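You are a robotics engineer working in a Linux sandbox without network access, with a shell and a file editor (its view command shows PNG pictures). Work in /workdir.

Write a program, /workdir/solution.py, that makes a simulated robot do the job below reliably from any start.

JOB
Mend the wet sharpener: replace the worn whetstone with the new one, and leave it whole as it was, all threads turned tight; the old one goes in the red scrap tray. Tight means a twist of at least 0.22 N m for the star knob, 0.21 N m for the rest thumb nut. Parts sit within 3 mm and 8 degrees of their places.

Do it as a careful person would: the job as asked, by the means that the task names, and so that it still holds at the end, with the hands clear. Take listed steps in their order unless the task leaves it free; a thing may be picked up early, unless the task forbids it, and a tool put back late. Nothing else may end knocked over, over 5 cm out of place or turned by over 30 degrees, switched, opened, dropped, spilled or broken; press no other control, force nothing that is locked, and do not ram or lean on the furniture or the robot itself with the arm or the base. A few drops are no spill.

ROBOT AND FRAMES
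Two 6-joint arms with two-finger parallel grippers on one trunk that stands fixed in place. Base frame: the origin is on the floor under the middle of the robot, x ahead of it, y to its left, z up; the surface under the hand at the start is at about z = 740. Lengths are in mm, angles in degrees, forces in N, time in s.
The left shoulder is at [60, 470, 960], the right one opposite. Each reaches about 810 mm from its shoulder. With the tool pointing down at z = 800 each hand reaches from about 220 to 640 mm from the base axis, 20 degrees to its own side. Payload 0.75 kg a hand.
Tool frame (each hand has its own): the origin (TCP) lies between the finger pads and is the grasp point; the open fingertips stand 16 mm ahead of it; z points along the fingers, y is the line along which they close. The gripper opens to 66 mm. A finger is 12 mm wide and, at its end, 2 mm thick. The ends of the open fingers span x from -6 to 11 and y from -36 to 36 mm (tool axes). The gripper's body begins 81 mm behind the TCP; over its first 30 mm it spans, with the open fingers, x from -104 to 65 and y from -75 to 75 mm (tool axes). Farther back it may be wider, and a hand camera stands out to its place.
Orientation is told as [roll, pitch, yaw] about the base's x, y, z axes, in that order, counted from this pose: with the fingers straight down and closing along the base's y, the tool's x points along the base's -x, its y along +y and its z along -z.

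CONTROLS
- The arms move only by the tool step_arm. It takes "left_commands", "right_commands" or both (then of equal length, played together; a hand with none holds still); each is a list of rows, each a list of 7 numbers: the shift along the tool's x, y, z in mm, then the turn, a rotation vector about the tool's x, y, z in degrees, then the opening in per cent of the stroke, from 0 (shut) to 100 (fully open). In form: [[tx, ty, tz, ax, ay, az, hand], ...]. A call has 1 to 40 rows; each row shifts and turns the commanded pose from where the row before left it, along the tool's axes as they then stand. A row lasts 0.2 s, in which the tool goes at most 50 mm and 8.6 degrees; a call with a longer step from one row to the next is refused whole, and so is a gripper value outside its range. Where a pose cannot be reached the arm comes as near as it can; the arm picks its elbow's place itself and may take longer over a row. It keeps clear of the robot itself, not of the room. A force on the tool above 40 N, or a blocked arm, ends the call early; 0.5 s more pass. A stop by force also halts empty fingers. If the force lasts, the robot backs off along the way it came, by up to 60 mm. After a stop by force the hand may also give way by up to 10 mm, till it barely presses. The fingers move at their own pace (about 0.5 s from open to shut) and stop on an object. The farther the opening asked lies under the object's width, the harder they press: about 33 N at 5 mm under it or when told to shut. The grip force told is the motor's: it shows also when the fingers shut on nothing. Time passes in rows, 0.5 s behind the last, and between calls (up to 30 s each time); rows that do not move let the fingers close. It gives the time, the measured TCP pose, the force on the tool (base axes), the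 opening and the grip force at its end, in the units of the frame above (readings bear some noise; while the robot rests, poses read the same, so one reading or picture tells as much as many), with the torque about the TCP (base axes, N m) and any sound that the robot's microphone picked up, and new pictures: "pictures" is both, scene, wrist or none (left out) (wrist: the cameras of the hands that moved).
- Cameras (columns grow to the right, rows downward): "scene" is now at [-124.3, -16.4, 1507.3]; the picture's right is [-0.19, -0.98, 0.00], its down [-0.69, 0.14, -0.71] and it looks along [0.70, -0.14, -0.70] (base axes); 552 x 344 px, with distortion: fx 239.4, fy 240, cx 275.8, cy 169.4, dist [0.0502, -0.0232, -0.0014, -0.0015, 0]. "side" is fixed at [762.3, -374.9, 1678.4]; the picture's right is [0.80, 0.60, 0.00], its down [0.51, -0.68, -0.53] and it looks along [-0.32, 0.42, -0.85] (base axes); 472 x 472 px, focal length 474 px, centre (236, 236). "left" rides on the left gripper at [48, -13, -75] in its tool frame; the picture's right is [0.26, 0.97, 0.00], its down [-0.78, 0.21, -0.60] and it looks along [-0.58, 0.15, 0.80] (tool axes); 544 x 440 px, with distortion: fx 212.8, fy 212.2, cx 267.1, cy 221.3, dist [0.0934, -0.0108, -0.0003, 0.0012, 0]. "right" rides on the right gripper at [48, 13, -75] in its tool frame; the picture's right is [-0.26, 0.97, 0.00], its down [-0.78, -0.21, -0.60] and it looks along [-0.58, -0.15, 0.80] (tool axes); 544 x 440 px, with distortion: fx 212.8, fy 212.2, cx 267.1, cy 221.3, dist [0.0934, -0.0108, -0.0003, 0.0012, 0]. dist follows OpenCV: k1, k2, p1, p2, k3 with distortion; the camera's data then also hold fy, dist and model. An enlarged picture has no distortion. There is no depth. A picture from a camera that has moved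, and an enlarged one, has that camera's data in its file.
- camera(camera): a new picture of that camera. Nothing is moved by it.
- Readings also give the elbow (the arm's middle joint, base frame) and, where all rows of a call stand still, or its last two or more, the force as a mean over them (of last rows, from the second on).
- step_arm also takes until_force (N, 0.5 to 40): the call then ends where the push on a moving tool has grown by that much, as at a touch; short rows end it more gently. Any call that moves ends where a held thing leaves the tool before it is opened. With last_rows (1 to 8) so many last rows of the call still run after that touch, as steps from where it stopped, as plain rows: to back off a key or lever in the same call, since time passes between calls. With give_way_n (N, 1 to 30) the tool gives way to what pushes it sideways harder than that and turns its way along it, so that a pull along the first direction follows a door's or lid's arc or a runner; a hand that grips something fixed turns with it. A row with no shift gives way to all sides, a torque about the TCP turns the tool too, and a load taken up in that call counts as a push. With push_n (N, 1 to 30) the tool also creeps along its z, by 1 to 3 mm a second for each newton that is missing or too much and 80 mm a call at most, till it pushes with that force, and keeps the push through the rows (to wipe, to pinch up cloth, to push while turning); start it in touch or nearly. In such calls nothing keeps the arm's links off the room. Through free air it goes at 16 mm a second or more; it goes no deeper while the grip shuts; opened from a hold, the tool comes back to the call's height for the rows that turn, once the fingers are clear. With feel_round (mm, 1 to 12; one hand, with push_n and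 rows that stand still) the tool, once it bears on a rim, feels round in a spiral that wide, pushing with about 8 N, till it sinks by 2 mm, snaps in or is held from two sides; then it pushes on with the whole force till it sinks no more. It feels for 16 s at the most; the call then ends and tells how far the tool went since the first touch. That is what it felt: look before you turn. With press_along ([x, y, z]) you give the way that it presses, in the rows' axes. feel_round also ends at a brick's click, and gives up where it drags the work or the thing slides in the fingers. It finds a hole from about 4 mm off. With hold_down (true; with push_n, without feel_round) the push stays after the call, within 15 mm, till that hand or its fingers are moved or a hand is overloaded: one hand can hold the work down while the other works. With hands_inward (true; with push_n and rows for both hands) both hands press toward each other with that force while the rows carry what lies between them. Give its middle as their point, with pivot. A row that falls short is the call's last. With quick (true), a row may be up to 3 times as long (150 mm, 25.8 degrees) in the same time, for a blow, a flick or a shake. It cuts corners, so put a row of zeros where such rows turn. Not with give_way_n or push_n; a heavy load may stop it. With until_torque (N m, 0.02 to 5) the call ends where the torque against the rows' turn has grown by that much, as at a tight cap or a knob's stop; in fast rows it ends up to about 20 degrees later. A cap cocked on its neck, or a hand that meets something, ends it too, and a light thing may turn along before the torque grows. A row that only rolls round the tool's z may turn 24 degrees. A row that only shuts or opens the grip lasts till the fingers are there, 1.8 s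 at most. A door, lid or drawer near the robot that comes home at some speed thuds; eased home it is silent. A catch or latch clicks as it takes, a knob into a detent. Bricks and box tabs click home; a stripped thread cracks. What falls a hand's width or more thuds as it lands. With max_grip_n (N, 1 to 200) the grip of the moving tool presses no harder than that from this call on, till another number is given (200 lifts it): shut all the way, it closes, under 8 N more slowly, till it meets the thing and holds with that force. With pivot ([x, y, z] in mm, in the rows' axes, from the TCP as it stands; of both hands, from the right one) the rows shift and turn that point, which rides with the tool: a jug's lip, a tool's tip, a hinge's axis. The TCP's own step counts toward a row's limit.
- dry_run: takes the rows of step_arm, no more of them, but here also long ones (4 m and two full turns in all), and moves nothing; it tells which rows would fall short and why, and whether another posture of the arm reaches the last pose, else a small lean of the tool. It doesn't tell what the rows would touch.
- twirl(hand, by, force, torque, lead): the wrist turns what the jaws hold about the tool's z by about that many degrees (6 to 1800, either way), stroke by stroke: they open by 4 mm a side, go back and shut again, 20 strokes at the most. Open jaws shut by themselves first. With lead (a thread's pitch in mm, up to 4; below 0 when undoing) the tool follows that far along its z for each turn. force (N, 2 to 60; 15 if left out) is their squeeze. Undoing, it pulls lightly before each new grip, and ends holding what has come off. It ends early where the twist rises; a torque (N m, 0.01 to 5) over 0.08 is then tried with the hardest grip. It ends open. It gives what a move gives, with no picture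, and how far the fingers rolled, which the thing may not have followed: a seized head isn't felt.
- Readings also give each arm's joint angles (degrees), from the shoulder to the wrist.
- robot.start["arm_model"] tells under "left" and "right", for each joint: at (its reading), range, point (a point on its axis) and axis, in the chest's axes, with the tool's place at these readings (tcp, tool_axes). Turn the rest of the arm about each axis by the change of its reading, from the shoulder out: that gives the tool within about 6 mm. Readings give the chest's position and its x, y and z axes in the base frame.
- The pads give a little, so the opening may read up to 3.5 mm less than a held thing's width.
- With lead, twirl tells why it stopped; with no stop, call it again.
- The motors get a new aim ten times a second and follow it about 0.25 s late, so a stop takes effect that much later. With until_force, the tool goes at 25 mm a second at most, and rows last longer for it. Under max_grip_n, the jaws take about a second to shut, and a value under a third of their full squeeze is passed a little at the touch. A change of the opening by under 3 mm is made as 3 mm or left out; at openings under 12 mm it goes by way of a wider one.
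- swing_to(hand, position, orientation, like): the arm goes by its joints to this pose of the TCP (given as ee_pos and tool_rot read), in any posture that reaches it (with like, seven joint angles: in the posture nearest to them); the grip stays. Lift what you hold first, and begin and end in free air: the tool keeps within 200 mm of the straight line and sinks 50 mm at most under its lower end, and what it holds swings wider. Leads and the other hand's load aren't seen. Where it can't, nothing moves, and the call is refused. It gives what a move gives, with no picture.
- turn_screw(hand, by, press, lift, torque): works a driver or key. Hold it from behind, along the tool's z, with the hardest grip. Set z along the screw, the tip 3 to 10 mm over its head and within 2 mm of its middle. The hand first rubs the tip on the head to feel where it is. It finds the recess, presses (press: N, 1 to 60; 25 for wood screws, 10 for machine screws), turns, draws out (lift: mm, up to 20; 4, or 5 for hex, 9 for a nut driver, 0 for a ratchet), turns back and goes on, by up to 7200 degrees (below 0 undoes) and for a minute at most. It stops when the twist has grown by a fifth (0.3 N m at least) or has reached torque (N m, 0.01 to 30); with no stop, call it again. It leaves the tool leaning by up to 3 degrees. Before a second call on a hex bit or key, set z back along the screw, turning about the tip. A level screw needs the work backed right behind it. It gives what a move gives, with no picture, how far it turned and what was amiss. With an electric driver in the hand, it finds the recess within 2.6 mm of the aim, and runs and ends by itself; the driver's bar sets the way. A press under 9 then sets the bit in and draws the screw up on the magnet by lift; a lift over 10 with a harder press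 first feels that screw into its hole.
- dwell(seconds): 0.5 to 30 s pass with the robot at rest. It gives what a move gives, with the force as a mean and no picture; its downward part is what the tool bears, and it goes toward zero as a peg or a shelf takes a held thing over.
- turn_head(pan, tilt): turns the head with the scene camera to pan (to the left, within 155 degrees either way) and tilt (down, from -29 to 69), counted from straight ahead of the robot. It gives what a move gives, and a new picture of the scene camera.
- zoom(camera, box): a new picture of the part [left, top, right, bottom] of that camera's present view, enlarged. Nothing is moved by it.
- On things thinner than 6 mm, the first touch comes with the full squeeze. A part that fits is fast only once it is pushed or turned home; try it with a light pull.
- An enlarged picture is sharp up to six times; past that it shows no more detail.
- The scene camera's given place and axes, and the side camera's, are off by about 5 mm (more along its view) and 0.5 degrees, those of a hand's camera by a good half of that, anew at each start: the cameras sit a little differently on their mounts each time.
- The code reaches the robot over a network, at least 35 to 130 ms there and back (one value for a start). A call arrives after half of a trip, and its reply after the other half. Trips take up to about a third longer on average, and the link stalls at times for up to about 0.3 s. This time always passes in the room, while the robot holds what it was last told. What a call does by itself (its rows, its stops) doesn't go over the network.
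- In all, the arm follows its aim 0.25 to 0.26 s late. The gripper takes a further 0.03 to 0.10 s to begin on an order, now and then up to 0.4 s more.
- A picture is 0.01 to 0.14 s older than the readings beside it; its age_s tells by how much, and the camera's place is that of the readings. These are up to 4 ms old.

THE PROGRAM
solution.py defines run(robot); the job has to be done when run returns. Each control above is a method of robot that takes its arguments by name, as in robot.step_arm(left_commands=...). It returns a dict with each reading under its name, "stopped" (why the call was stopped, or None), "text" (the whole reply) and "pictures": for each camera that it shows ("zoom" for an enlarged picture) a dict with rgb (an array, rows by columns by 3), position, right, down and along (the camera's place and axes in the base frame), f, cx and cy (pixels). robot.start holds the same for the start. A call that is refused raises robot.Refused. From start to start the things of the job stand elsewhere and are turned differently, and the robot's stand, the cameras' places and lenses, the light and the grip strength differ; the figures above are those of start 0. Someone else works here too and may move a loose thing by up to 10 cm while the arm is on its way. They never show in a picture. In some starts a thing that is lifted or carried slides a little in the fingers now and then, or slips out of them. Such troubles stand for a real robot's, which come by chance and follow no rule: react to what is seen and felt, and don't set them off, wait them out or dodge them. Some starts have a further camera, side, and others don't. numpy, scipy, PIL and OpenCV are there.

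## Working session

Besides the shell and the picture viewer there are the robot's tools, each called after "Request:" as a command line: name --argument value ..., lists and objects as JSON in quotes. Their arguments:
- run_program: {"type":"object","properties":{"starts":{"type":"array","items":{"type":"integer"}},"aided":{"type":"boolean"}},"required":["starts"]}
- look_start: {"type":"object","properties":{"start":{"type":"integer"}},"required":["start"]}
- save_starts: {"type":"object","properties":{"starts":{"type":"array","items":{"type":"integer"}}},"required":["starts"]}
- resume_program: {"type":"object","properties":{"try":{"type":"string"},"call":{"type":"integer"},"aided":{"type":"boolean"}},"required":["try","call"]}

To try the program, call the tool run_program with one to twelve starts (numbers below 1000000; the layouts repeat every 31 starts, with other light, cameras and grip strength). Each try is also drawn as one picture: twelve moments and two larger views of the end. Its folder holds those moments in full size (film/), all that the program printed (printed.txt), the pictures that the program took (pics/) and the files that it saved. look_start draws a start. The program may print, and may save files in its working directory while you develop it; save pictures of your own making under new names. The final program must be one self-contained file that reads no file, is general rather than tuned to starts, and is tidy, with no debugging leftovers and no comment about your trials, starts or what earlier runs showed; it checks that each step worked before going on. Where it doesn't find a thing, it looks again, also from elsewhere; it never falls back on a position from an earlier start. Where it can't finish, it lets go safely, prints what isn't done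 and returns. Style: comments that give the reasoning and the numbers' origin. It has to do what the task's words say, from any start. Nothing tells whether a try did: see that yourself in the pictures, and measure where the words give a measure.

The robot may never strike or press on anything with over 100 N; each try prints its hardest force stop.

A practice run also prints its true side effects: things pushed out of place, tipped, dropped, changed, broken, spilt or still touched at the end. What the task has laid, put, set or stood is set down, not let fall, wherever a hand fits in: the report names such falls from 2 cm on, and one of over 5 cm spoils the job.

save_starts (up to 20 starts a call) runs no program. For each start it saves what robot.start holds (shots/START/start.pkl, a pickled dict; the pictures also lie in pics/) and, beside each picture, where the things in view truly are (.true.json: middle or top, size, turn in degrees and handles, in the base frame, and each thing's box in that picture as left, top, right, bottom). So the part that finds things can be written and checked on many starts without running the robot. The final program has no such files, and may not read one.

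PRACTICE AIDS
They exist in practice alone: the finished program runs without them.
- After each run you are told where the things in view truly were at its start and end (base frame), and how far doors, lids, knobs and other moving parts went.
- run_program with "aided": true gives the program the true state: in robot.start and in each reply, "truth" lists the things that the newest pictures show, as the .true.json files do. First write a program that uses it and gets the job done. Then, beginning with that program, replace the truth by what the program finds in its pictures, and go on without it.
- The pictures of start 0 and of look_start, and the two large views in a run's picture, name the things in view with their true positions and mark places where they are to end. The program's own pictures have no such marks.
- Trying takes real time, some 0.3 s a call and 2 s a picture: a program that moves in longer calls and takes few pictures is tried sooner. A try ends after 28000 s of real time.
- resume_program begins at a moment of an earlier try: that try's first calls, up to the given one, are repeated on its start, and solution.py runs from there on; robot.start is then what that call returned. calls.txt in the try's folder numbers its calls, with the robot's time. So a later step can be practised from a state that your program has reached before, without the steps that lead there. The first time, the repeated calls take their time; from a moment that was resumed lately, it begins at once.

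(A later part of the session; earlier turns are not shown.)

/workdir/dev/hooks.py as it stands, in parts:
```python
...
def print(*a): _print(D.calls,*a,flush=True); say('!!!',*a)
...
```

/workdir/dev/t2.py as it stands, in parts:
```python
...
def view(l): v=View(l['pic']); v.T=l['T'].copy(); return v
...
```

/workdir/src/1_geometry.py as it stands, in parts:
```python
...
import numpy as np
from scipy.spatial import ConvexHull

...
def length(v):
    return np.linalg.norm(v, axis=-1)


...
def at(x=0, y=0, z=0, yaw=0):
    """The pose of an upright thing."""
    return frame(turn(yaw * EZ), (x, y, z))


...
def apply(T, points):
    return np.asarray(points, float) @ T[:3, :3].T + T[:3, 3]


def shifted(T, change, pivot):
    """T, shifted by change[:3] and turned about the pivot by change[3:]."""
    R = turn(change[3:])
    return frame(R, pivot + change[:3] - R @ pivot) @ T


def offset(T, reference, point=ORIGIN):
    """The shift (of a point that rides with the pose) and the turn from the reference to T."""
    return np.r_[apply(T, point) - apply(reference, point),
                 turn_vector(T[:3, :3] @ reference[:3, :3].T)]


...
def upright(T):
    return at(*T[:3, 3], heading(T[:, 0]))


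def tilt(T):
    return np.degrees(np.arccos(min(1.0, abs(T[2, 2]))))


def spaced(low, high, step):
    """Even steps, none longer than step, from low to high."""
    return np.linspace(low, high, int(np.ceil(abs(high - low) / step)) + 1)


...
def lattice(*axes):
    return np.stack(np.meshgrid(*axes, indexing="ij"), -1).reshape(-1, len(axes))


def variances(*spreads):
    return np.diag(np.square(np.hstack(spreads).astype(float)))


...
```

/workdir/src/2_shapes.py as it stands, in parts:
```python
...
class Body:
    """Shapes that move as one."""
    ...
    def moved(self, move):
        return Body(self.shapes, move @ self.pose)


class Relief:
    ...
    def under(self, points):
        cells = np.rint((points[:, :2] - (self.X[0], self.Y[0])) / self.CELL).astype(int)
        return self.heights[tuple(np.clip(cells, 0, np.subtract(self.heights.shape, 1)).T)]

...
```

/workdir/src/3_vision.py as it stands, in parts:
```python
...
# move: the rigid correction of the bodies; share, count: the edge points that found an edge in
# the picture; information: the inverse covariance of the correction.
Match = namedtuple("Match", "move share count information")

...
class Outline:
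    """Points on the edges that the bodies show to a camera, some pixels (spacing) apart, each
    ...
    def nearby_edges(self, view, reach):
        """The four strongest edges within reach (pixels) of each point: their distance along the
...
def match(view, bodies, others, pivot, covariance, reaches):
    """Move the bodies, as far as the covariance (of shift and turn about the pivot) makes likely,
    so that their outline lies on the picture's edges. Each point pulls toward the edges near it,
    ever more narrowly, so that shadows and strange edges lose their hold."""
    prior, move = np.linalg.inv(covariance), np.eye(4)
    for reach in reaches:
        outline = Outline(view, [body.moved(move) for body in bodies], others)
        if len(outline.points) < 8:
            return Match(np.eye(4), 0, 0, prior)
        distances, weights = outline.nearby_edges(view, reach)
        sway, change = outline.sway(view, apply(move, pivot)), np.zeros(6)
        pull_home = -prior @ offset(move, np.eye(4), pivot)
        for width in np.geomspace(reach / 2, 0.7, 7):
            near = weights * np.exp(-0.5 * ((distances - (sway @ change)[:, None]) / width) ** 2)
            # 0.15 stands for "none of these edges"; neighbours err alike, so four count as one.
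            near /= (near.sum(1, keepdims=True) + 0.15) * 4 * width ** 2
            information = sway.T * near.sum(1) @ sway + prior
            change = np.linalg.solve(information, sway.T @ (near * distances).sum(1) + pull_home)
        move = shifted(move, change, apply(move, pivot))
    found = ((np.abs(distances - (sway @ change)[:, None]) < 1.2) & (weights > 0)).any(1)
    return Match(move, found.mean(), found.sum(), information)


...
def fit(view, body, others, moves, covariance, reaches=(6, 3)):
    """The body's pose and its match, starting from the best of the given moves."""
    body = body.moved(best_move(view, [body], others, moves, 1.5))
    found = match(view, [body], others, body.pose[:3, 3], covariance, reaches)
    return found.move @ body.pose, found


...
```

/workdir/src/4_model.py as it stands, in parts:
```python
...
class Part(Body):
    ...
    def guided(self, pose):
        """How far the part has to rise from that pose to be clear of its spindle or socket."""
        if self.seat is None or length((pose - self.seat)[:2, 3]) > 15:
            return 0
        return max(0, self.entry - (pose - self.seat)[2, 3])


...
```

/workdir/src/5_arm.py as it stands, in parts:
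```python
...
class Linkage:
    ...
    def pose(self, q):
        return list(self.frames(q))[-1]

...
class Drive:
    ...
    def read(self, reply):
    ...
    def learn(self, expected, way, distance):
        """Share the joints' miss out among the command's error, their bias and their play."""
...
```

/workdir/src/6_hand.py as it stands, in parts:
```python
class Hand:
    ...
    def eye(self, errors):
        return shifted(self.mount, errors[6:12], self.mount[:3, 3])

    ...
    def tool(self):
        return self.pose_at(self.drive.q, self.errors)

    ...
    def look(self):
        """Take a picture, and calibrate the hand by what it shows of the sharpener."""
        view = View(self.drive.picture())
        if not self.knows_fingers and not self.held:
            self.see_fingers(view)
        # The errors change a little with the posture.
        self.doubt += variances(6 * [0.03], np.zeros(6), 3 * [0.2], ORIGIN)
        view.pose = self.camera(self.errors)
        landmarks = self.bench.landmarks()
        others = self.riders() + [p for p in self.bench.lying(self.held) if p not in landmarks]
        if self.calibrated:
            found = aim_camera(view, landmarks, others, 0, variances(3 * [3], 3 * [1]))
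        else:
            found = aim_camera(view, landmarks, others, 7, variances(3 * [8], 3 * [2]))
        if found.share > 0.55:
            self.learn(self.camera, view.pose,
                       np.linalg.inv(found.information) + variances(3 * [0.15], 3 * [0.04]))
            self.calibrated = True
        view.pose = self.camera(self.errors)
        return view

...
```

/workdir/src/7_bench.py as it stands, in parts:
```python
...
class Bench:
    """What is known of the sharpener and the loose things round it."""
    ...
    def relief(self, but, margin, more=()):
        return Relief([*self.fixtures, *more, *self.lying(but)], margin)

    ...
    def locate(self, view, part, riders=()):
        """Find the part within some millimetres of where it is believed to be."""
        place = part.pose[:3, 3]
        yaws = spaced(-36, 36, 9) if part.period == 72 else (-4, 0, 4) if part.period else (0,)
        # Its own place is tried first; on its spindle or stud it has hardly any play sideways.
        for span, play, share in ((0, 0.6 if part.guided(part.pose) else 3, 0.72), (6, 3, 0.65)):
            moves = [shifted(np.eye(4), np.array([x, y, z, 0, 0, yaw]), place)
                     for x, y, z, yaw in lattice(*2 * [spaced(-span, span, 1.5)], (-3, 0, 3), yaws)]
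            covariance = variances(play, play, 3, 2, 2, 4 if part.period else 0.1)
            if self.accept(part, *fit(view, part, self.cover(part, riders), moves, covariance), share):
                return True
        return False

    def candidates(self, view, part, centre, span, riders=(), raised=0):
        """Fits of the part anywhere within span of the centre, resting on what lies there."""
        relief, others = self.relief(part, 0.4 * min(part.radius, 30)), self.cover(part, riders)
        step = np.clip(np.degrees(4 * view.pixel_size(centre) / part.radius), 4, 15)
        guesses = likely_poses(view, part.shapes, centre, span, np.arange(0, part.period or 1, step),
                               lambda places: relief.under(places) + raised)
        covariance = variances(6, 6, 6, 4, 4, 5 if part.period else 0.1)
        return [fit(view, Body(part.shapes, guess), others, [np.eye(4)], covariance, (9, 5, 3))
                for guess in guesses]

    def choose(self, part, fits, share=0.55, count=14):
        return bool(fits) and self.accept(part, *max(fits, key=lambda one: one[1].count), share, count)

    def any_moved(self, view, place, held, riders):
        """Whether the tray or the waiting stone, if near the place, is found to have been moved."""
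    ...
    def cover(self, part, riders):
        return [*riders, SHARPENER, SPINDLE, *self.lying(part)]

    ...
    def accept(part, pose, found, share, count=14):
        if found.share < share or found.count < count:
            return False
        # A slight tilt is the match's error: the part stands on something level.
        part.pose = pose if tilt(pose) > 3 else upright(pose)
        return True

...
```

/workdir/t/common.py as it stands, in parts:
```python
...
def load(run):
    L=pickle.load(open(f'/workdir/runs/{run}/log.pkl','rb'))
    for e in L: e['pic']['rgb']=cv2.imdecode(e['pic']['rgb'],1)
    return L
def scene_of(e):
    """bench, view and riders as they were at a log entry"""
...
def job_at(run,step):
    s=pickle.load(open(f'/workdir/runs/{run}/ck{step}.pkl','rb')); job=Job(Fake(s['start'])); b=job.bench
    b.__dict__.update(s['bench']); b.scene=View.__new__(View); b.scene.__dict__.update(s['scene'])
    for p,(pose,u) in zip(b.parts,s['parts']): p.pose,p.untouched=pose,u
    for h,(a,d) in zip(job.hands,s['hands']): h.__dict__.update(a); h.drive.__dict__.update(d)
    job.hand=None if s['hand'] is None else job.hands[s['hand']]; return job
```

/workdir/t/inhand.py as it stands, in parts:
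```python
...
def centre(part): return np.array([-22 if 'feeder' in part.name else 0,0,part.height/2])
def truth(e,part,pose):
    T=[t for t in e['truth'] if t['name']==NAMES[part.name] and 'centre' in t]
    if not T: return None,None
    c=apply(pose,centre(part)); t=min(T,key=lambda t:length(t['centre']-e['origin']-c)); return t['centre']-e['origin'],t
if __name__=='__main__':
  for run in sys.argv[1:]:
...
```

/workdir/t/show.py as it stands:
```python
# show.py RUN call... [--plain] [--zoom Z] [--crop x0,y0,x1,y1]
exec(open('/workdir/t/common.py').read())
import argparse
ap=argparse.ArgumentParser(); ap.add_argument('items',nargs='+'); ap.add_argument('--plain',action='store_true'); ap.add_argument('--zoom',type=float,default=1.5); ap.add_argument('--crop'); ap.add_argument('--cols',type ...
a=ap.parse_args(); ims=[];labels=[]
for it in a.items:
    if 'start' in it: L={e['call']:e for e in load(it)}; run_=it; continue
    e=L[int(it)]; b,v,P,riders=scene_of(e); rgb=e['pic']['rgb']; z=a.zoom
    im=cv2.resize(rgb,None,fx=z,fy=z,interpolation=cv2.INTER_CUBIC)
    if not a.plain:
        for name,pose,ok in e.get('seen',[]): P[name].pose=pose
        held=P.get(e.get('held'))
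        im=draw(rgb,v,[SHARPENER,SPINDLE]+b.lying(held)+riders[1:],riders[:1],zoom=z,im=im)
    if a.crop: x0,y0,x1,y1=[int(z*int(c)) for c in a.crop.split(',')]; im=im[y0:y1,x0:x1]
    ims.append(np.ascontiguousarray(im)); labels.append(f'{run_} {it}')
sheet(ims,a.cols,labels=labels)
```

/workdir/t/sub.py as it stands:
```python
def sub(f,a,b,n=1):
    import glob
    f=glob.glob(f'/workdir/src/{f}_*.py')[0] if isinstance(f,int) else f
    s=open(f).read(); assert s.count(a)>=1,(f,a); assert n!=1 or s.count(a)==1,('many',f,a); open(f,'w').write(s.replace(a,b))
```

```bash
cd /workdir && cat > t/loc.py <<'EOF'
# offline locate / see_held against truth on logged looks.  loc.py [name filter] runs...
exec(open('/workdir/t/inhand.py').read().split("if __name__")[0])
from collections import defaultdict
def cases(runs,filt):
    for run in runs:
        for e in load(run):
            if e['kind']!='look' or not e['truth']: continue
            for name in dict.fromkeys(s[0] for s in e.get('seen',[])):
                if filt in name: yield run,e,name
def evaluate(runs,filt,verbose=True,cache={}):
    key=(tuple(runs),filt)
    if key not in cache: cache[key]=list(cases(runs,filt))
    R=defaultdict(list); rng=np.random.default_rng(1)
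    for run,e,name in cache[key]:
        b,v,Q,riders=scene_of(e); p=Q[name]
        if e['held']: continue
        c,t=truth(e,p,p.pose)
        if c is None or t['tilt']>3: continue
        d=c-apply(p.pose,centre(p))
        if length(d)>12: continue
        p.pose=upright(at(*(d+rng.normal(0,1,3)))@p.pose)
        if p.period==72: p.pose=at(*p.pose[:3,3],t['yaw']+90-90+rng.normal(0,5))
        kind=name.replace('left ','').replace('right ','')+(' seat' if p.guided(p.pose) else ' stand')
        got=[]; old=Bench.accept
        def acc(part,pose,found,*a): got.append(found); return old(part,pose,found,*a)
        b.accept=acc; ok=b.locate(v,p,riders); err=apply(p.pose,centre(p))-c
        R[kind].append((*(err@e['tool'][:3,:3]),ok,got[-1].share,tilt(p.pose)))
        if verbose and (not ok or length(err)>2.3): print('   ',run,e['call'],name,ok,[(round(g.share,2),int(g.count)) for g in got],err.round(1))
    for k,r in sorted(R.items()):
        r=np.array(r,float); g=r[r[:,3]>0]
        print(f"{k:20s} n {len(r):3d} fail {len(r)-len(g)} mean {g[:,:3].mean(0)} sd {g[:,:3].std(0)} max {np.abs(g[:,:3]).max(0).round(1)} share min {r[:,4].min():.2f} med {np.median(r[:,4]):.2f} tilt {g[:,5].max():.1f}")
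RUNS=[os.path.basename(r) for r in sorted(glob.glob('/workdir/runs/02[789]_*')+glob.glob('/workdir/runs/0[3-9]?_*'))]
if __name__=='__main__': evaluate(sys.argv[2:] or RUNS,sys.argv[1])
EOF
time python3 t/loc.py '' | cut -c1-200 | tail -70
```

```text
    027_start7 133 left thumb nut True [(np.float64(0.84), 46)] [-1.   1.5  2.7]
    027_start7 242 tool rest True [(np.float64(0.89), 208)] [-0.3  1.4  2.2]
    029_start1 232 right thumb nut True [(np.float64(0.75), 39)] [-0.5 -1.9  2.7]
    029_start1 260 tool rest True [(np.float64(0.93), 238)] [-0.   0.2  2.4]
    029_start3 108 left thumb nut True [(np.float64(0.74), 39)] [-0.4  0.9  3. ]
    029_start3 114 left thumb nut True [(np.float64(0.66), 37), (np.float64(0.82), 45)] [ 2.4  0.1 -1.3]
    029_start3 132 left thumb nut True [(np.float64(0.75), 40)] [1.8 1.8 6.2]
    029_start3 203 right thumb nut True [(np.float64(0.69), 40), (np.float64(0.67), 38)] [ 1.8  0.9 -2. ]
    029_start3 225 right thumb nut True [(np.float64(0.74), 39)] [-0.3  1.7  4.8]
    029_start3 231 tool rest True [(np.float64(0.76), 210)] [-0.2  1.7  1.9]
    029_start3 255 tool rest True [(np.float64(0.93), 230)] [ 0.8 -0.2  2.7]
    029_start3 483 star knob True [(np.float64(0.67), 30), (np.float64(0.67), 29)] [-1.5 -3.4 -4.9]
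    029_start3 487 star knob False [(np.float64(0.57), 36), (np.float64(0.57), 35)] [1.9 0.4 0.3]
    029_start3 491 star knob True [(np.float64(0.7), 32), (np.float64(0.8), 35)] [-1.9 -3.1 -5.4]
    029_start3 495 star knob False [(np.float64(0.26), 16), (np.float64(0.54), 32)] [ 2.2 -1.4  0. ]
    029_start4 114 left thumb nut True [(np.float64(0.73), 36)] [ 0.9  1.2 -1.9]
    029_start4 137 left thumb nut True [(np.float64(0.83), 40)] [-2.3  2.6 -4.1]
    029_start4 208 right thumb nut True [(np.float64(0.64), 37), (np.float64(0.75), 43)] [ 1.1  0.4 -2.1]
    029_start4 372 stone flange True [(np.float64(0.91), 111)] [-0.3  2.4 -2. ]
    029_start4 662 right thumb nut True [(np.float64(0.67), 33), (np.float64(0.76), 38)] [ 1.4 -0.8 -2.4]
    029_start4 759 left thumb nut True [(np.float64(0.81), 39)] [-1.4  0.3  2.1]
    029_start4 833 drip feeder True [(np.float64(0.94), 101)] [-0.6 -0.1 -2.4]
    029_start7 126 left thumb nut True [(np.float64(0.85), 46)] [-1.7  0.1  3. ]
    029_start7 208 right thumb nut True [(np.float64(0.83), 44)] [-0.9 -0.5  2.3]
    029_start7 476 star knob False [(np.float64(0.61), 28), (np.float64(0.61), 28)] [-1.1 -1.1  0.6]
    029_start7 481 star knob False [(np.float64(0.65), 42), (np.float64(0.56), 34)] [ 0.8  1.1 -1.8]
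    029_start7 490 star knob False [(np.float64(0.3), 19), (np.float64(0.6), 39)] [ 1.8 -0.3 -1.2]
    029_start7 499 star knob False [(np.float64(0.61), 40), (np.float64(0.61), 40)] [ 1.2  0.1 -0.4]
    029_start8 108 left thumb nut True [(np.float64(0.78), 40)] [-0.7  0.7  2.8]
    029_start8 188 right thumb nut True [(np.float64(0.83), 44)] [-1.3 -1.   3.6]
    029_start8 464 star knob False [(np.float64(0.47), 22), (np.float64(0.39), 19)] [0.9 0.7 0.9]
    029_start8 466 star knob True [(np.float64(0.7), 21), (np.float64(0.74), 23)] [-0.5 -1.9  2.3]
    029_start8 468 star knob False [(np.float64(0.35), 17), (np.float64(0.43), 20)] [ 0.7  1.4 -1.4]
    029_start8 472 star knob False [(np.float64(0.36), 18), (np.float64(0.42), 22)] [-2.9  0.3  0.5]
    029_start8 476 star knob False [(np.float64(0.39), 19), (np.float64(0.38), 18)] [-1.  -0.9  0.2]
    029_start8 478 star knob True [(np.float64(0.74), 23)] [-0.7 -1.9  2.6]
    029_start8 482 star knob False [(np.float64(0.53), 24), (np.float64(0.52), 25)] [ 0.5 -1.5  0.9]
    029_start8 486 star knob False [(np.float64(0.54), 25), (np.float64(0.53), 26)] [ 0.9 -0.6 -0.5]
    029_start8 490 star knob False [(np.float64(0.59), 27), (np.float64(0.59), 27)] [ 0.6 -0.8 -0.5]
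    029_start8 494 star knob False [(np.float64(0.3), 14), (np.float64(0.54), 25)] [-0.2  1.4 -0.6]
    029_start8 500 star knob False [(np.float64(0.31), 15), (np.float64(0.33), 15)] [-0.8 -0.1  0.4]
    029_start8 504 star knob False [(np.float64(0.64), 30), (np.float64(0.64), 30)] [-0.6 -0.4  0. ]
    029_start8 508 star knob False [(np.float64(0.57), 27), (np.float64(0.54), 25)] [-0.9 -0.2  0.4]
    029_start8 512 star knob False [(np.float64(0.28), 13), (np.float64(0.32), 16)] [-0.8  0.4  0.1]
    029_start8 523 star knob False [(np.float64(0.61), 36), (np.float64(0.61), 36)] [ 0.5 -0.4  0. ]
    029_start8 527 star knob False [(np.float64(0.51), 24), (np.float64(0.52), 26)] [0.1 0.8 0.1]
    029_start8 529 star knob True [(np.float64(0.7), 21), (np.float64(0.77), 24)] [-0.5 -1.3  2.3]
    029_start8 531 star knob False [(np.float64(0.51), 24), (np.float64(0.39), 20)] [ 0.4 -0.2 -1. ]
    029_start8 535 star knob False [(np.float64(0.31), 15), (np.float64(0.38), 19)] [ 0.3  1.8 -0.7]
    029_start8 539 star knob False [(np.float64(0.3), 14), (np.float64(0.28), 12)] [-1.8  0.6 -0.8]
    029_start8 541 star knob True [(np.float64(0.77), 24)] [-0.6 -1.5  2.4]
    029_start8 545 star knob False [(np.float64(0.57), 26), (np.float64(0.47), 23)] [0.6 0.3 2. ]
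    029_start8 553 star knob False [(np.float64(0.29), 14), (np.float64(0.39), 20)] [ 1.2  2.5 -1.8]
    029_start8 557 star knob False [(np.float64(0.52), 25), (np.float64(0.55), 27)] [ 0.2 -0.7 -0.5]
    029_start9 55 drip feeder True [(np.float64(1.0), 106)] [-2.3 -0.6 -2.5]
    029_start9 787 right thumb nut True [(np.float64(0.88), 43)] [ 1.3  0.4 -3.4]
drip feeder seat     n  24 fail 0 mean [-0.19 -0.21 -0.34] sd [0.7  0.51 0.34] max [2.2 1.7 0.9] share min 0.85 med 0.97 tilt 0.0
drip feeder stand    n  12 fail 0 mean [ 0.41 -0.14  0.27] sd [0.92 0.53 1.51] max [2.  0.7 2.8] share min 0.94 med 0.98 tilt 0.0
new stone seat       n   6 fail 0 mean [ 0.47 -0.14 -0.11] sd [0.27 0.22 0.32] max [0.9 0.5 0.7] share min 0.88 med 0.93 tilt 0.0
new stone stand      n  17 fail 0 mean [ 0.15 -0.14  0.26] sd [0.56 0.61 0.59] max [1.1 1.7 1.4] share min 0.80 med 0.84 tilt 0.0
star knob seat       n  49 fail 0 mean [-0.01 -0.03  0.15] sd [0.5  0.37 0.79] max [1.2 0.9 2.1] share min 0.67 med 0.86 tilt 3.0
star knob stand      n  67 fail 26 mean [ 0.3  -0.21 -0.41] sd [0.96 0.42 1.62] max [3.6 0.8 5.4] share min 0.28 med 0.69 tilt 0.0
stone flange seat    n  24 fail 0 mean [-0.58  0.05  0.5 ] sd [0.3  0.24 0.51] max [1.6 0.7 1.2] share min 0.73 med 0.94 tilt 3.8
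stone flange stand   n  21 fail 0 mean [-0.48  0.44  0.01] sd [0.74 0.33 0.63] max [2.3 1.  2. ] share min 0.71 med 0.89 tilt 0.0
thumb nut seat       n  87 fail 0 mean [ 0.06 -0.07 -0.37] sd [0.86 0.55 1.36] max [2.6 1.8 4. ] share min 0.67 med 0.82 tilt 3.2
thumb nut stand      n  27 fail 0 mean [ 0.64  0.09 -1.26] sd [1.01 0.64 1.98] max [3.4 1.3 6.2] share min 0.74 med 0.85 tilt 0.0
tool rest seat       n  22 fail 0 mean [ 0.09 -0.02 -1.32] sd [0.89 0.17 0.6 ] max [2.2 0.4 2.6] share min 0.76 med 0.89 tilt 3.5
tool rest stand      n  14 fail 0 mean [-0.08  0.3  -1.3 ] sd [0.78 0.29 1.  ] max [1.8 0.7 2.8] share min 0.88 med 0.94 tilt 0.0
worn stone seat      n  20 fail 0 mean [ 0.02 -0.08 -0.29] sd [0.05 0.06 0.05] max [0.1 0.1 0.4] share min 0.91 med 0.96 tilt 0.0
worn stone stand     n  18 fail 0 mean [ 0.31 -0.12 -0.47] sd [0.34 0.36 0.46] max [0.9 0.8 1.3] share min 0.93 med 0.95 tilt 0.0
real	0m21.560s
user	0m21.287s
sys	0m0.935s
```

```bash
cd /workdir && cat > /tmp/e4.py <<'EOF'
import sys; sys.path.insert(0,'/workdir/t')
from sub import sub
sub(3,'''    prior, move = np.linalg.inv(covariance), np.eye(4)
    for reach in reaches:
        outline = Outline(view, [body.moved(move) for body in bodies], others)
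        if len(outline.points) < 8:
            return Match(np.eye(4), 0, 0, prior)
        distances, weights = outline.nearby_edges(view, reach)
        sway, change = outline.sway(view, apply(move, pivot)), np.zeros(6)
        pull_home = -prior @ offset(move, np.eye(4), pivot)
''','''    # Blur and glints make a thing look larger or smaller by half a pixel or so. This is a seventh
    # unknown, so that it isn't taken for distance.
    prior, move = np.linalg.inv(block_diag(covariance, SWELL ** 2)), np.eye(4)
    for reach in reaches:
        outline = Outline(view, [body.moved(move) for body in bodies], others)
        if len(outline.points) < 8:
            return Match(np.eye(4), 0, 0, covariance)
        distances, weights = outline.nearby_edges(view, reach)
        sway = np.column_stack([outline.sway(view, apply(move, pivot)), np.ones(len(weights))])
        change, pull_home = np.zeros(7), -prior[:, :6] @ offset(move, np.eye(4), pivot)
''')
sub(3,"        move = shifted(move, change, apply(move, pivot))","        move = shifted(move, change[:6], apply(move, pivot))")
sub(3,"    return Match(move, found.mean(), found.sum(), information)","    return Match(move, found.mean(), found.sum(), np.linalg.inv(information)[:6, :6])")
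sub(3,'''# the picture; information: the inverse covariance of the correction.
Match = namedtuple("Match", "move share count information")''','''# the picture; covariance: of the correction.
Match = namedtuple("Match", "move share count covariance")
SWELL = 0.5''')
sub(6,'''            self.learn(self.camera, view.pose,
                       np.linalg.inv(found.information) + variances(3 * [0.15], 3 * [0.04]))''','''            self.learn(self.camera, view.pose, found.covariance + variances(3 * [0.15], 3 * [0.04]))''')
sub(1,"from scipy.spatial","from scipy.linalg import block_diag\nfrom scipy.spatial")
sub(7,'''        place = part.pose[:3, 3]
        yaws = spaced(-36, 36, 9) if part.period == 72 else (-4, 0, 4) if part.period else (0,)
        # Its own place is tried first; on its spindle or stud it has hardly any play sideways.
        for span, play, share in ((0, 0.6 if part.guided(part.pose) else 3, 0.72), (6, 3, 0.65)):
            moves = [shifted(np.eye(4), np.array([x, y, z, 0, 0, yaw]), place)
                     for x, y, z, yaw in lattice(*2 * [spaced(-span, span, 1.5)], (-3, 0, 3), yaws)]
            covariance = variances(play, play, 3, 2, 2, 4 if part.period else 0.1)
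            if self.accept(part, *fit(view, part, self.cover(part, riders), moves, covariance), share):
                return True
        return False
''','''        yaws = spaced(-36, 36, 9) if part.period == 72 else (-4, 0, 4) if part.period else (0,)

        def trial(pose, spread, lean):
            shifts = (spaced(-2 * s, 2 * s, 1.5) if s > 1 else [0] for s in spread)
            moves = [shifted(np.eye(4), np.array([*shift, 0, 0, yaw]), pose[:3, 3])
                     for *shift, yaw in lattice(*shifts, yaws)]
            return fit(view, Body(part.shapes, pose), self.cover(part, riders), moves,
                       variances(spread, lean, lean, 4 if part.period else 0.1))

        # One picture tells a small thing's distance badly. So it is taken to be centred on its
        # spindle or stud, or to stand on what is under it, unless that fits clearly worse.
        pose = upright(part.pose)
        if part.guided(pose):
            pose[:2, 3], spread = part.seat[:2, 3], (0.5, 0.5, 3)
        else:
            pose[2, 3] = np.median(self.relief(part, 0).under(apply(pose, part.outline)))
            spread = (3, 3, 0.8)
        pose, found = trial(pose, spread, 1)
        if found.share < 0.75:
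            other, loose = trial(part.pose, (3, 3, 2), 3)
            if loose.share > found.share + 0.2:
                pose, found = other, loose
        return self.accept(part, pose, found, 0.5)
''')
EOF
python3 /tmp/e4.py && time python3 t/loc.py '' | cut -c1-200 | tail -50
```

```text
    029_start4 137 left thumb nut True [(np.float64(0.88), 44)] [-3.7  4.  -0. ]
    029_start4 372 stone flange True [(np.float64(0.88), 106)] [-0.6  2.2 -1.1]
    029_start8 464 star knob False [(np.float64(0.37), 18)] [0.9 0.7 0.9]
    029_start8 466 star knob True [(np.float64(0.74), 23)] [-0.4 -1.7  1.5]
    029_start8 468 star knob False [(np.float64(0.35), 17)] [ 0.7  1.4 -1.4]
    029_start8 476 star knob False [(np.float64(0.35), 17)] [-1.  -0.9  0.2]
    029_start8 482 star knob False [(np.float64(0.41), 19)] [ 0.5 -1.5  0.9]
    029_start8 486 star knob False [(np.float64(0.43), 20)] [ 0.9 -0.6 -0.5]
    029_start8 500 star knob True [(np.float64(0.5), 25)] [-4.9 -5.3  6.4]
    029_start8 512 star knob False [(np.float64(0.49), 23)] [-0.8  0.4  0.1]
    029_start8 527 star knob False [(np.float64(0.46), 22)] [0.1 0.8 0.1]
    029_start8 531 star knob False [(np.float64(0.35), 17)] [ 0.4 -0.2 -1. ]
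    029_start8 535 star knob False [(np.float64(0.35), 17)] [ 0.3  1.8 -0.7]
    029_start8 539 star knob False [(np.float64(0.31), 15)] [-1.8  0.6 -0.8]
    029_start8 545 star knob False [(np.float64(0.4), 19)] [0.6 0.3 2. ]
    029_start8 553 star knob False [(np.float64(0.35), 17)] [ 1.2  2.5 -1.8]
    029_start8 557 star knob True [(np.float64(0.5), 24)] [-2.3 -2.3  1.8]
    029_start9 55 drip feeder True [(np.float64(1.0), 107)] [-2.5 -0.6 -0.3]
drip feeder seat     n  24 fail 0 mean [-0.06 -0.04  0.07] sd [0.4  0.15 0.42] max [0.9 0.5 0.8] share min 0.88 med 0.98 tilt 0.0
drip feeder stand    n  12 fail 0 mean [ 0.32 -0.13  0.22] sd [0.85 0.46 0.54] max [2.4 0.9 1.6] share min 0.92 med 0.98 tilt 0.0
new stone seat       n   6 fail 0 mean [ 0.57 -0.17 -0.18] sd [0.33 0.21 0.34] max [1.2 0.5 0.7] share min 0.86 med 0.94 tilt 0.0
new stone stand      n  17 fail 0 mean [ 0.13 -0.07  0.16] sd [0.56 0.61 0.55] max [1.1 1.7 1.5] share min 0.77 med 0.85 tilt 0.0
star knob seat       n  49 fail 0 mean [ 0.09 -0.05 -0.02] sd [0.29 0.28 0.46] max [0.8 0.8 1.6] share min 0.65 med 0.86 tilt 0.0
star knob stand      n  67 fail 12 mean [ 0.89 -0.31 -1.62] sd [0.78 0.4  0.89] max [5.7 0.8 7.7] share min 0.31 med 0.69 tilt 0.0
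stone flange seat    n  24 fail 0 mean [-0.52  0.04  0.37] sd [0.27 0.23 0.46] max [1.5 0.8 1.5] share min 0.72 med 0.94 tilt 0.0
stone flange stand   n  21 fail 0 mean [-0.61  0.45  0.43] sd [0.64 0.37 0.28] max [2.  1.1 1.1] share min 0.71 med 0.90 tilt 0.0
thumb nut seat       n  87 fail 0 mean [ 0.1  -0.05 -0.47] sd [0.14 0.37 0.57] max [0.4 0.8 2. ] share min 0.62 med 0.83 tilt 0.0
thumb nut stand      n  27 fail 0 mean [ 0.   -0.03 -0.19] sd [1.22 0.77 0.14] max [5.2 1.6 0.5] share min 0.56 med 0.84 tilt 0.0
tool rest seat       n  22 fail 0 mean [-0.04 -0.03 -0.55] sd [0.13 0.07 0.74] max [0.3 0.1 2.1] share min 0.78 med 0.92 tilt 0.0
tool rest stand      n  14 fail 0 mean [-0.36  0.32 -0.88] sd [0.5  0.31 0.45] max [1.6 0.9 1.8] share min 0.88 med 0.95 tilt 0.0
worn stone seat      n  20 fail 0 mean [ 0.02 -0.06 -0.24] sd [0.04 0.05 0.08] max [0.1 0.1 0.4] share min 0.91 med 0.96 tilt 0.0
worn stone stand     n  18 fail 0 mean [ 0.31 -0.06 -0.3 ] sd [0.34 0.38 0.53] max [0.9 0.8 1.7] share min 0.93 med 0.95 tilt 0.0
real	0m50.541s
user	1m23.463s
sys	0m0.737s
```

```bash
cd /workdir && awk '$1>=120 && $1<=140' runs/029_start4/dbg.txt | cut -c1-220; python3 t/show.py 029_start4 129 137 --zoom 2 --cols 2
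```

```text
 120   look r 0.84 584 innov [-0.05 -0.34 -0.44 -0.04 -0.06  0.17] at [-47.  96. 143.]
 120   seen left thumb nut 0.79 46 [-46.68  95.31 129.07] err [0.2 0.4 1.1] yaw 0.0/57.0 tilt 0.7/0
 121   settle 1 tol 0.9 [ 0.72 -0.25 -4.01] -> [ 0.23 -0.67 -0.01  0.07 -0.11 -0.05]
 123   took left thumb nut 27.0 33.7 [ 1.58  0.06 20.9 ]
 126   slide True 5:(-0.5,-1.2,-1.8) 10:(0.6,0.0,1.4) 15:(0.6,0.7,1.7) rot [ 0.01 -0.   -0.02] F [0.1, 0.4, -2.4]
 128   travel [ -93. -187.   66.] tilt 0 yaw -30 miss [ 0.25  0.08  1.04 -0.06 -0.01 -0.1 ] bias [ 0.19 -0.09  0.24 -0.17  0.13  0.28] play [-0.07  0.    0.03 -0.12 -0.08  0.04]
 129   look r 0.62 28 innov [ 0.91 -2.04  2.33 -0.92 -0.35  0.14] at [ -96. -185.   41.]
 129   held left thumb nut 0.79 45 [-0.71 -0.34  1.3  -0.31  0.48  0.  ] err [-0.   0.6 -3.6] yaw 15.1/73.0 tilt 1.0/0
 129   seen scrap tray 1.0 40 [  70.13 -274.9    -4.27] err [ 0.2 -0.1 -4.3] yaw 90.4/0.0 tilt 1.1/0 BAD
 130   settle 1 tol 1.5 [  1.11  -0.69 -34.42] -> [-0.73 -0.39 -0.69 -0.34 -0.03  0.09]
 132   slide True 1:(-2.1,1.0,-0.2) -2:(-0.2,0.9,0.1) rot [ 0.34 -0.06 -0.08] F [-0.5, 0.4, -0.6]
 136   slide True 14:(-1.4,0.4,-0.4) 28:(-0.6,1.0,0.0) rot [ 0.14  0.19 -0.04] F [-0.1, 0.1, -3.1]
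 137   look r 0.66 41 innov [ 2.36  0.08  2.75 -0.63 -0.37  1.14] at [ -96. -187.   35.]
 137   seen left thumb nut 0.83 40 [ -96.   -186.64   -4.76] err [-1.9  2.3 -4.8] yaw 15.1/73.0 tilt 0.4/0 BAD
 137 ===== 7 take off the right thumb nut t 270.0 wall 447 cpu 32
 138   travel [-47. -95. 170.] tilt 0 yaw 18 miss [-1.33  2.07 -1.12  0.07  0.22  0.38] bias [-0.   -0.17  0.23 -0.04  0.14  0.18] play [-0.03  0.01  0.04 -0.1  -0.08  0.09]
 139   look r 0.94 486 innov [-1.52  0.78 -3.74 -0.21  0.69 -0.04] at [-46. -98. 163.]
 139   seen right thumb nut 0.83 40 [-46.86 -95.02 120.08] err [ 0.2 -0.  -0.9] yaw 0.0/0.0 tilt 0.3/0
 140   settle 1 tol 1.5 [-3.28  2.46 -7.83] -> [-0.58  0.63 -0.77  0.2   0.22  0.09]
```

View /workdir/v/a.png

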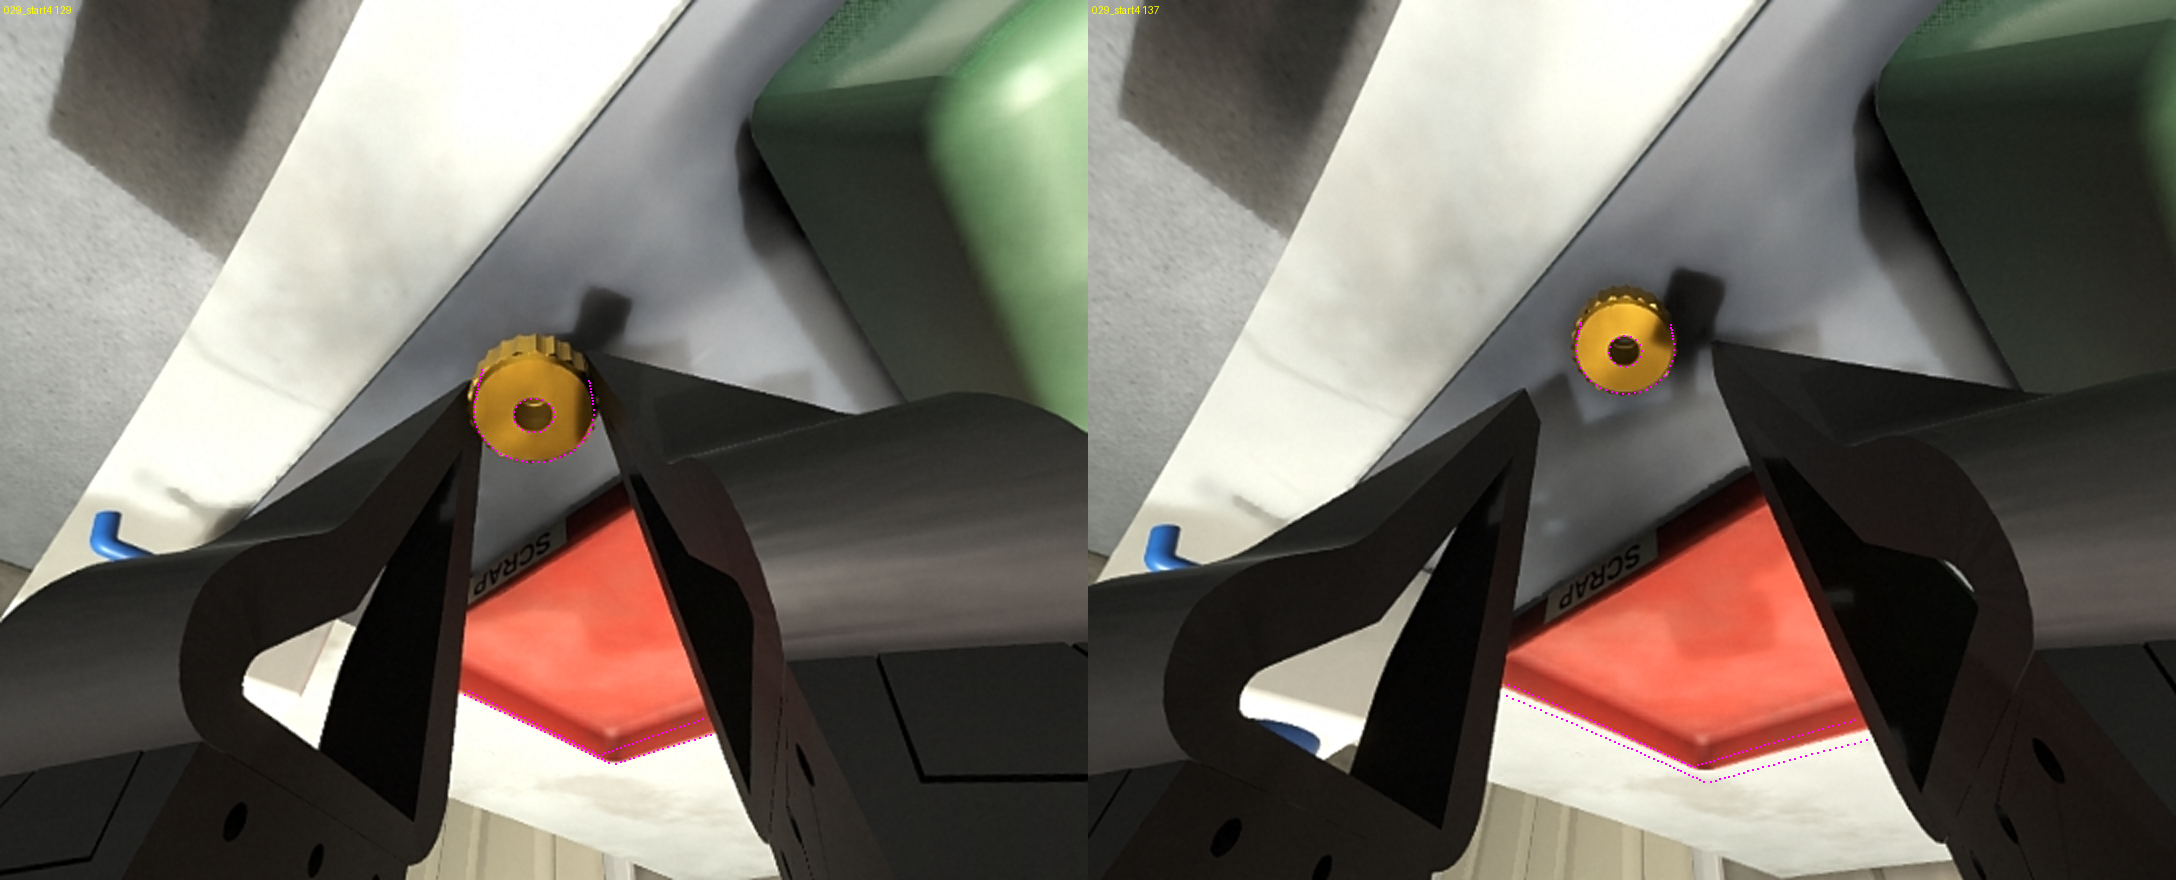

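```bash
cd /workdir && cat > t/replay.py <<'EOF'
# replay the calibration over logged looks; report errors of free fits of the big parts on stands
exec(open('/workdir/t/loc.py').read().split("if __name__")[0])
BIAS={'tool rest':0.75}
def replay(run,L=None,verbose=False):
    job=job_at(run,3); b=job.bench; Q={p.name:p for p in b.parts}; out=[]
    for e in L or load(run):
        if e['kind']!='look': continue
        h=job.hands[e['side']=='right']; d=h.drive; d.q,d.gap=e['q'],e['gap']; d.picture=lambda e=e:e['pic']
        for p in b.parts: p.pose,p.untouched=e['parts'][p.name]
        h.held,h.inhand=Q.get(e['held']),e['inhand']
        v=h.look()
        for name in dict.fromkeys([s[0] for s in e.get('seen',[])]+([e['held']] if e['held'] else [])):
            p=Q[name]; held=name==e['held']
            if name=='scrap tray' or (e['held'] and not held): continue
            pose=h.tool@h.inhand if held else p.pose
            c,t=truth(e,p,pose)
            if c is None or t['tilt']>3: continue
            dd=c-apply(pose,centre(p))
            if length(dd)>10: continue
            big=p.radius>25
            pose=at(*dd)@pose
            f,m=fit(v,Body(p.shapes,pose),h.riders()[:1]+([] if held else b.cover(p,[])),[np.eye(4)],variances(3,3,3 if big else 0.3,1,1,3 if p.period else .1))
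            if m.share<0.6: continue
            err=apply(f,centre(p))-c-(0,0,BIAS.get(name,0))
            out.append((pose[2,3]<70,big,held,*err))
            if verbose and length(err)>2.2: print('  ',run,e['call'],name,held,err.round(1))
    return out
def report(runs,verbose=False,cache={}):
    o=np.array(sum((replay(r,cache.setdefault(r,None) or cache.__setitem__(r,load(r)) or cache[r],verbose) for r in runs),[]),float)
    for low in (1,0):
        for big in (1,0):
            r=o[(o[:,0]==low)&(o[:,1]==big)][:,3:]
            print('  stand' if low else '  seat ','big  ' if big else 'small',len(r),'mean',r.mean(0),'sd',r.std(0),'max',np.abs(r).max(0).round(1))
if __name__=='__main__':
    runs=[r for r in RUNS if r[:3]=='029'][:6]
    src=open('/workdir/src/6_hand.py').read()
    for least in (0,60,100):
        exec(src.replace('if found.share > 0.55:',f'if found.share > 0.55 and found.count > {least}:')); print('least',least); report(runs,least==60)
EOF
time OMP_NUM_THREADS=1 python3 t/replay.py
```

```text
Traceback (most recent call last):
  File "/workdir/t/replay.py", line 2, in <module>
    exec(open('/workdir/t/loc.py').read().split("if __name__")[0])
    ~~~~^^^^^^^^^^^^^^^^^^^^^^^^^^^^^^^^^^^^^^^^^^^^^^^^^^^^^^^^^^
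  File "<string>", line 2
    exec(open('/workdir/t/inhand.py').read().split("
                                                   ^
SyntaxError: unterminated string literal (detected at line 2)

real	0m0.047s
user	0m0.039s
sys	0m0.004s
```

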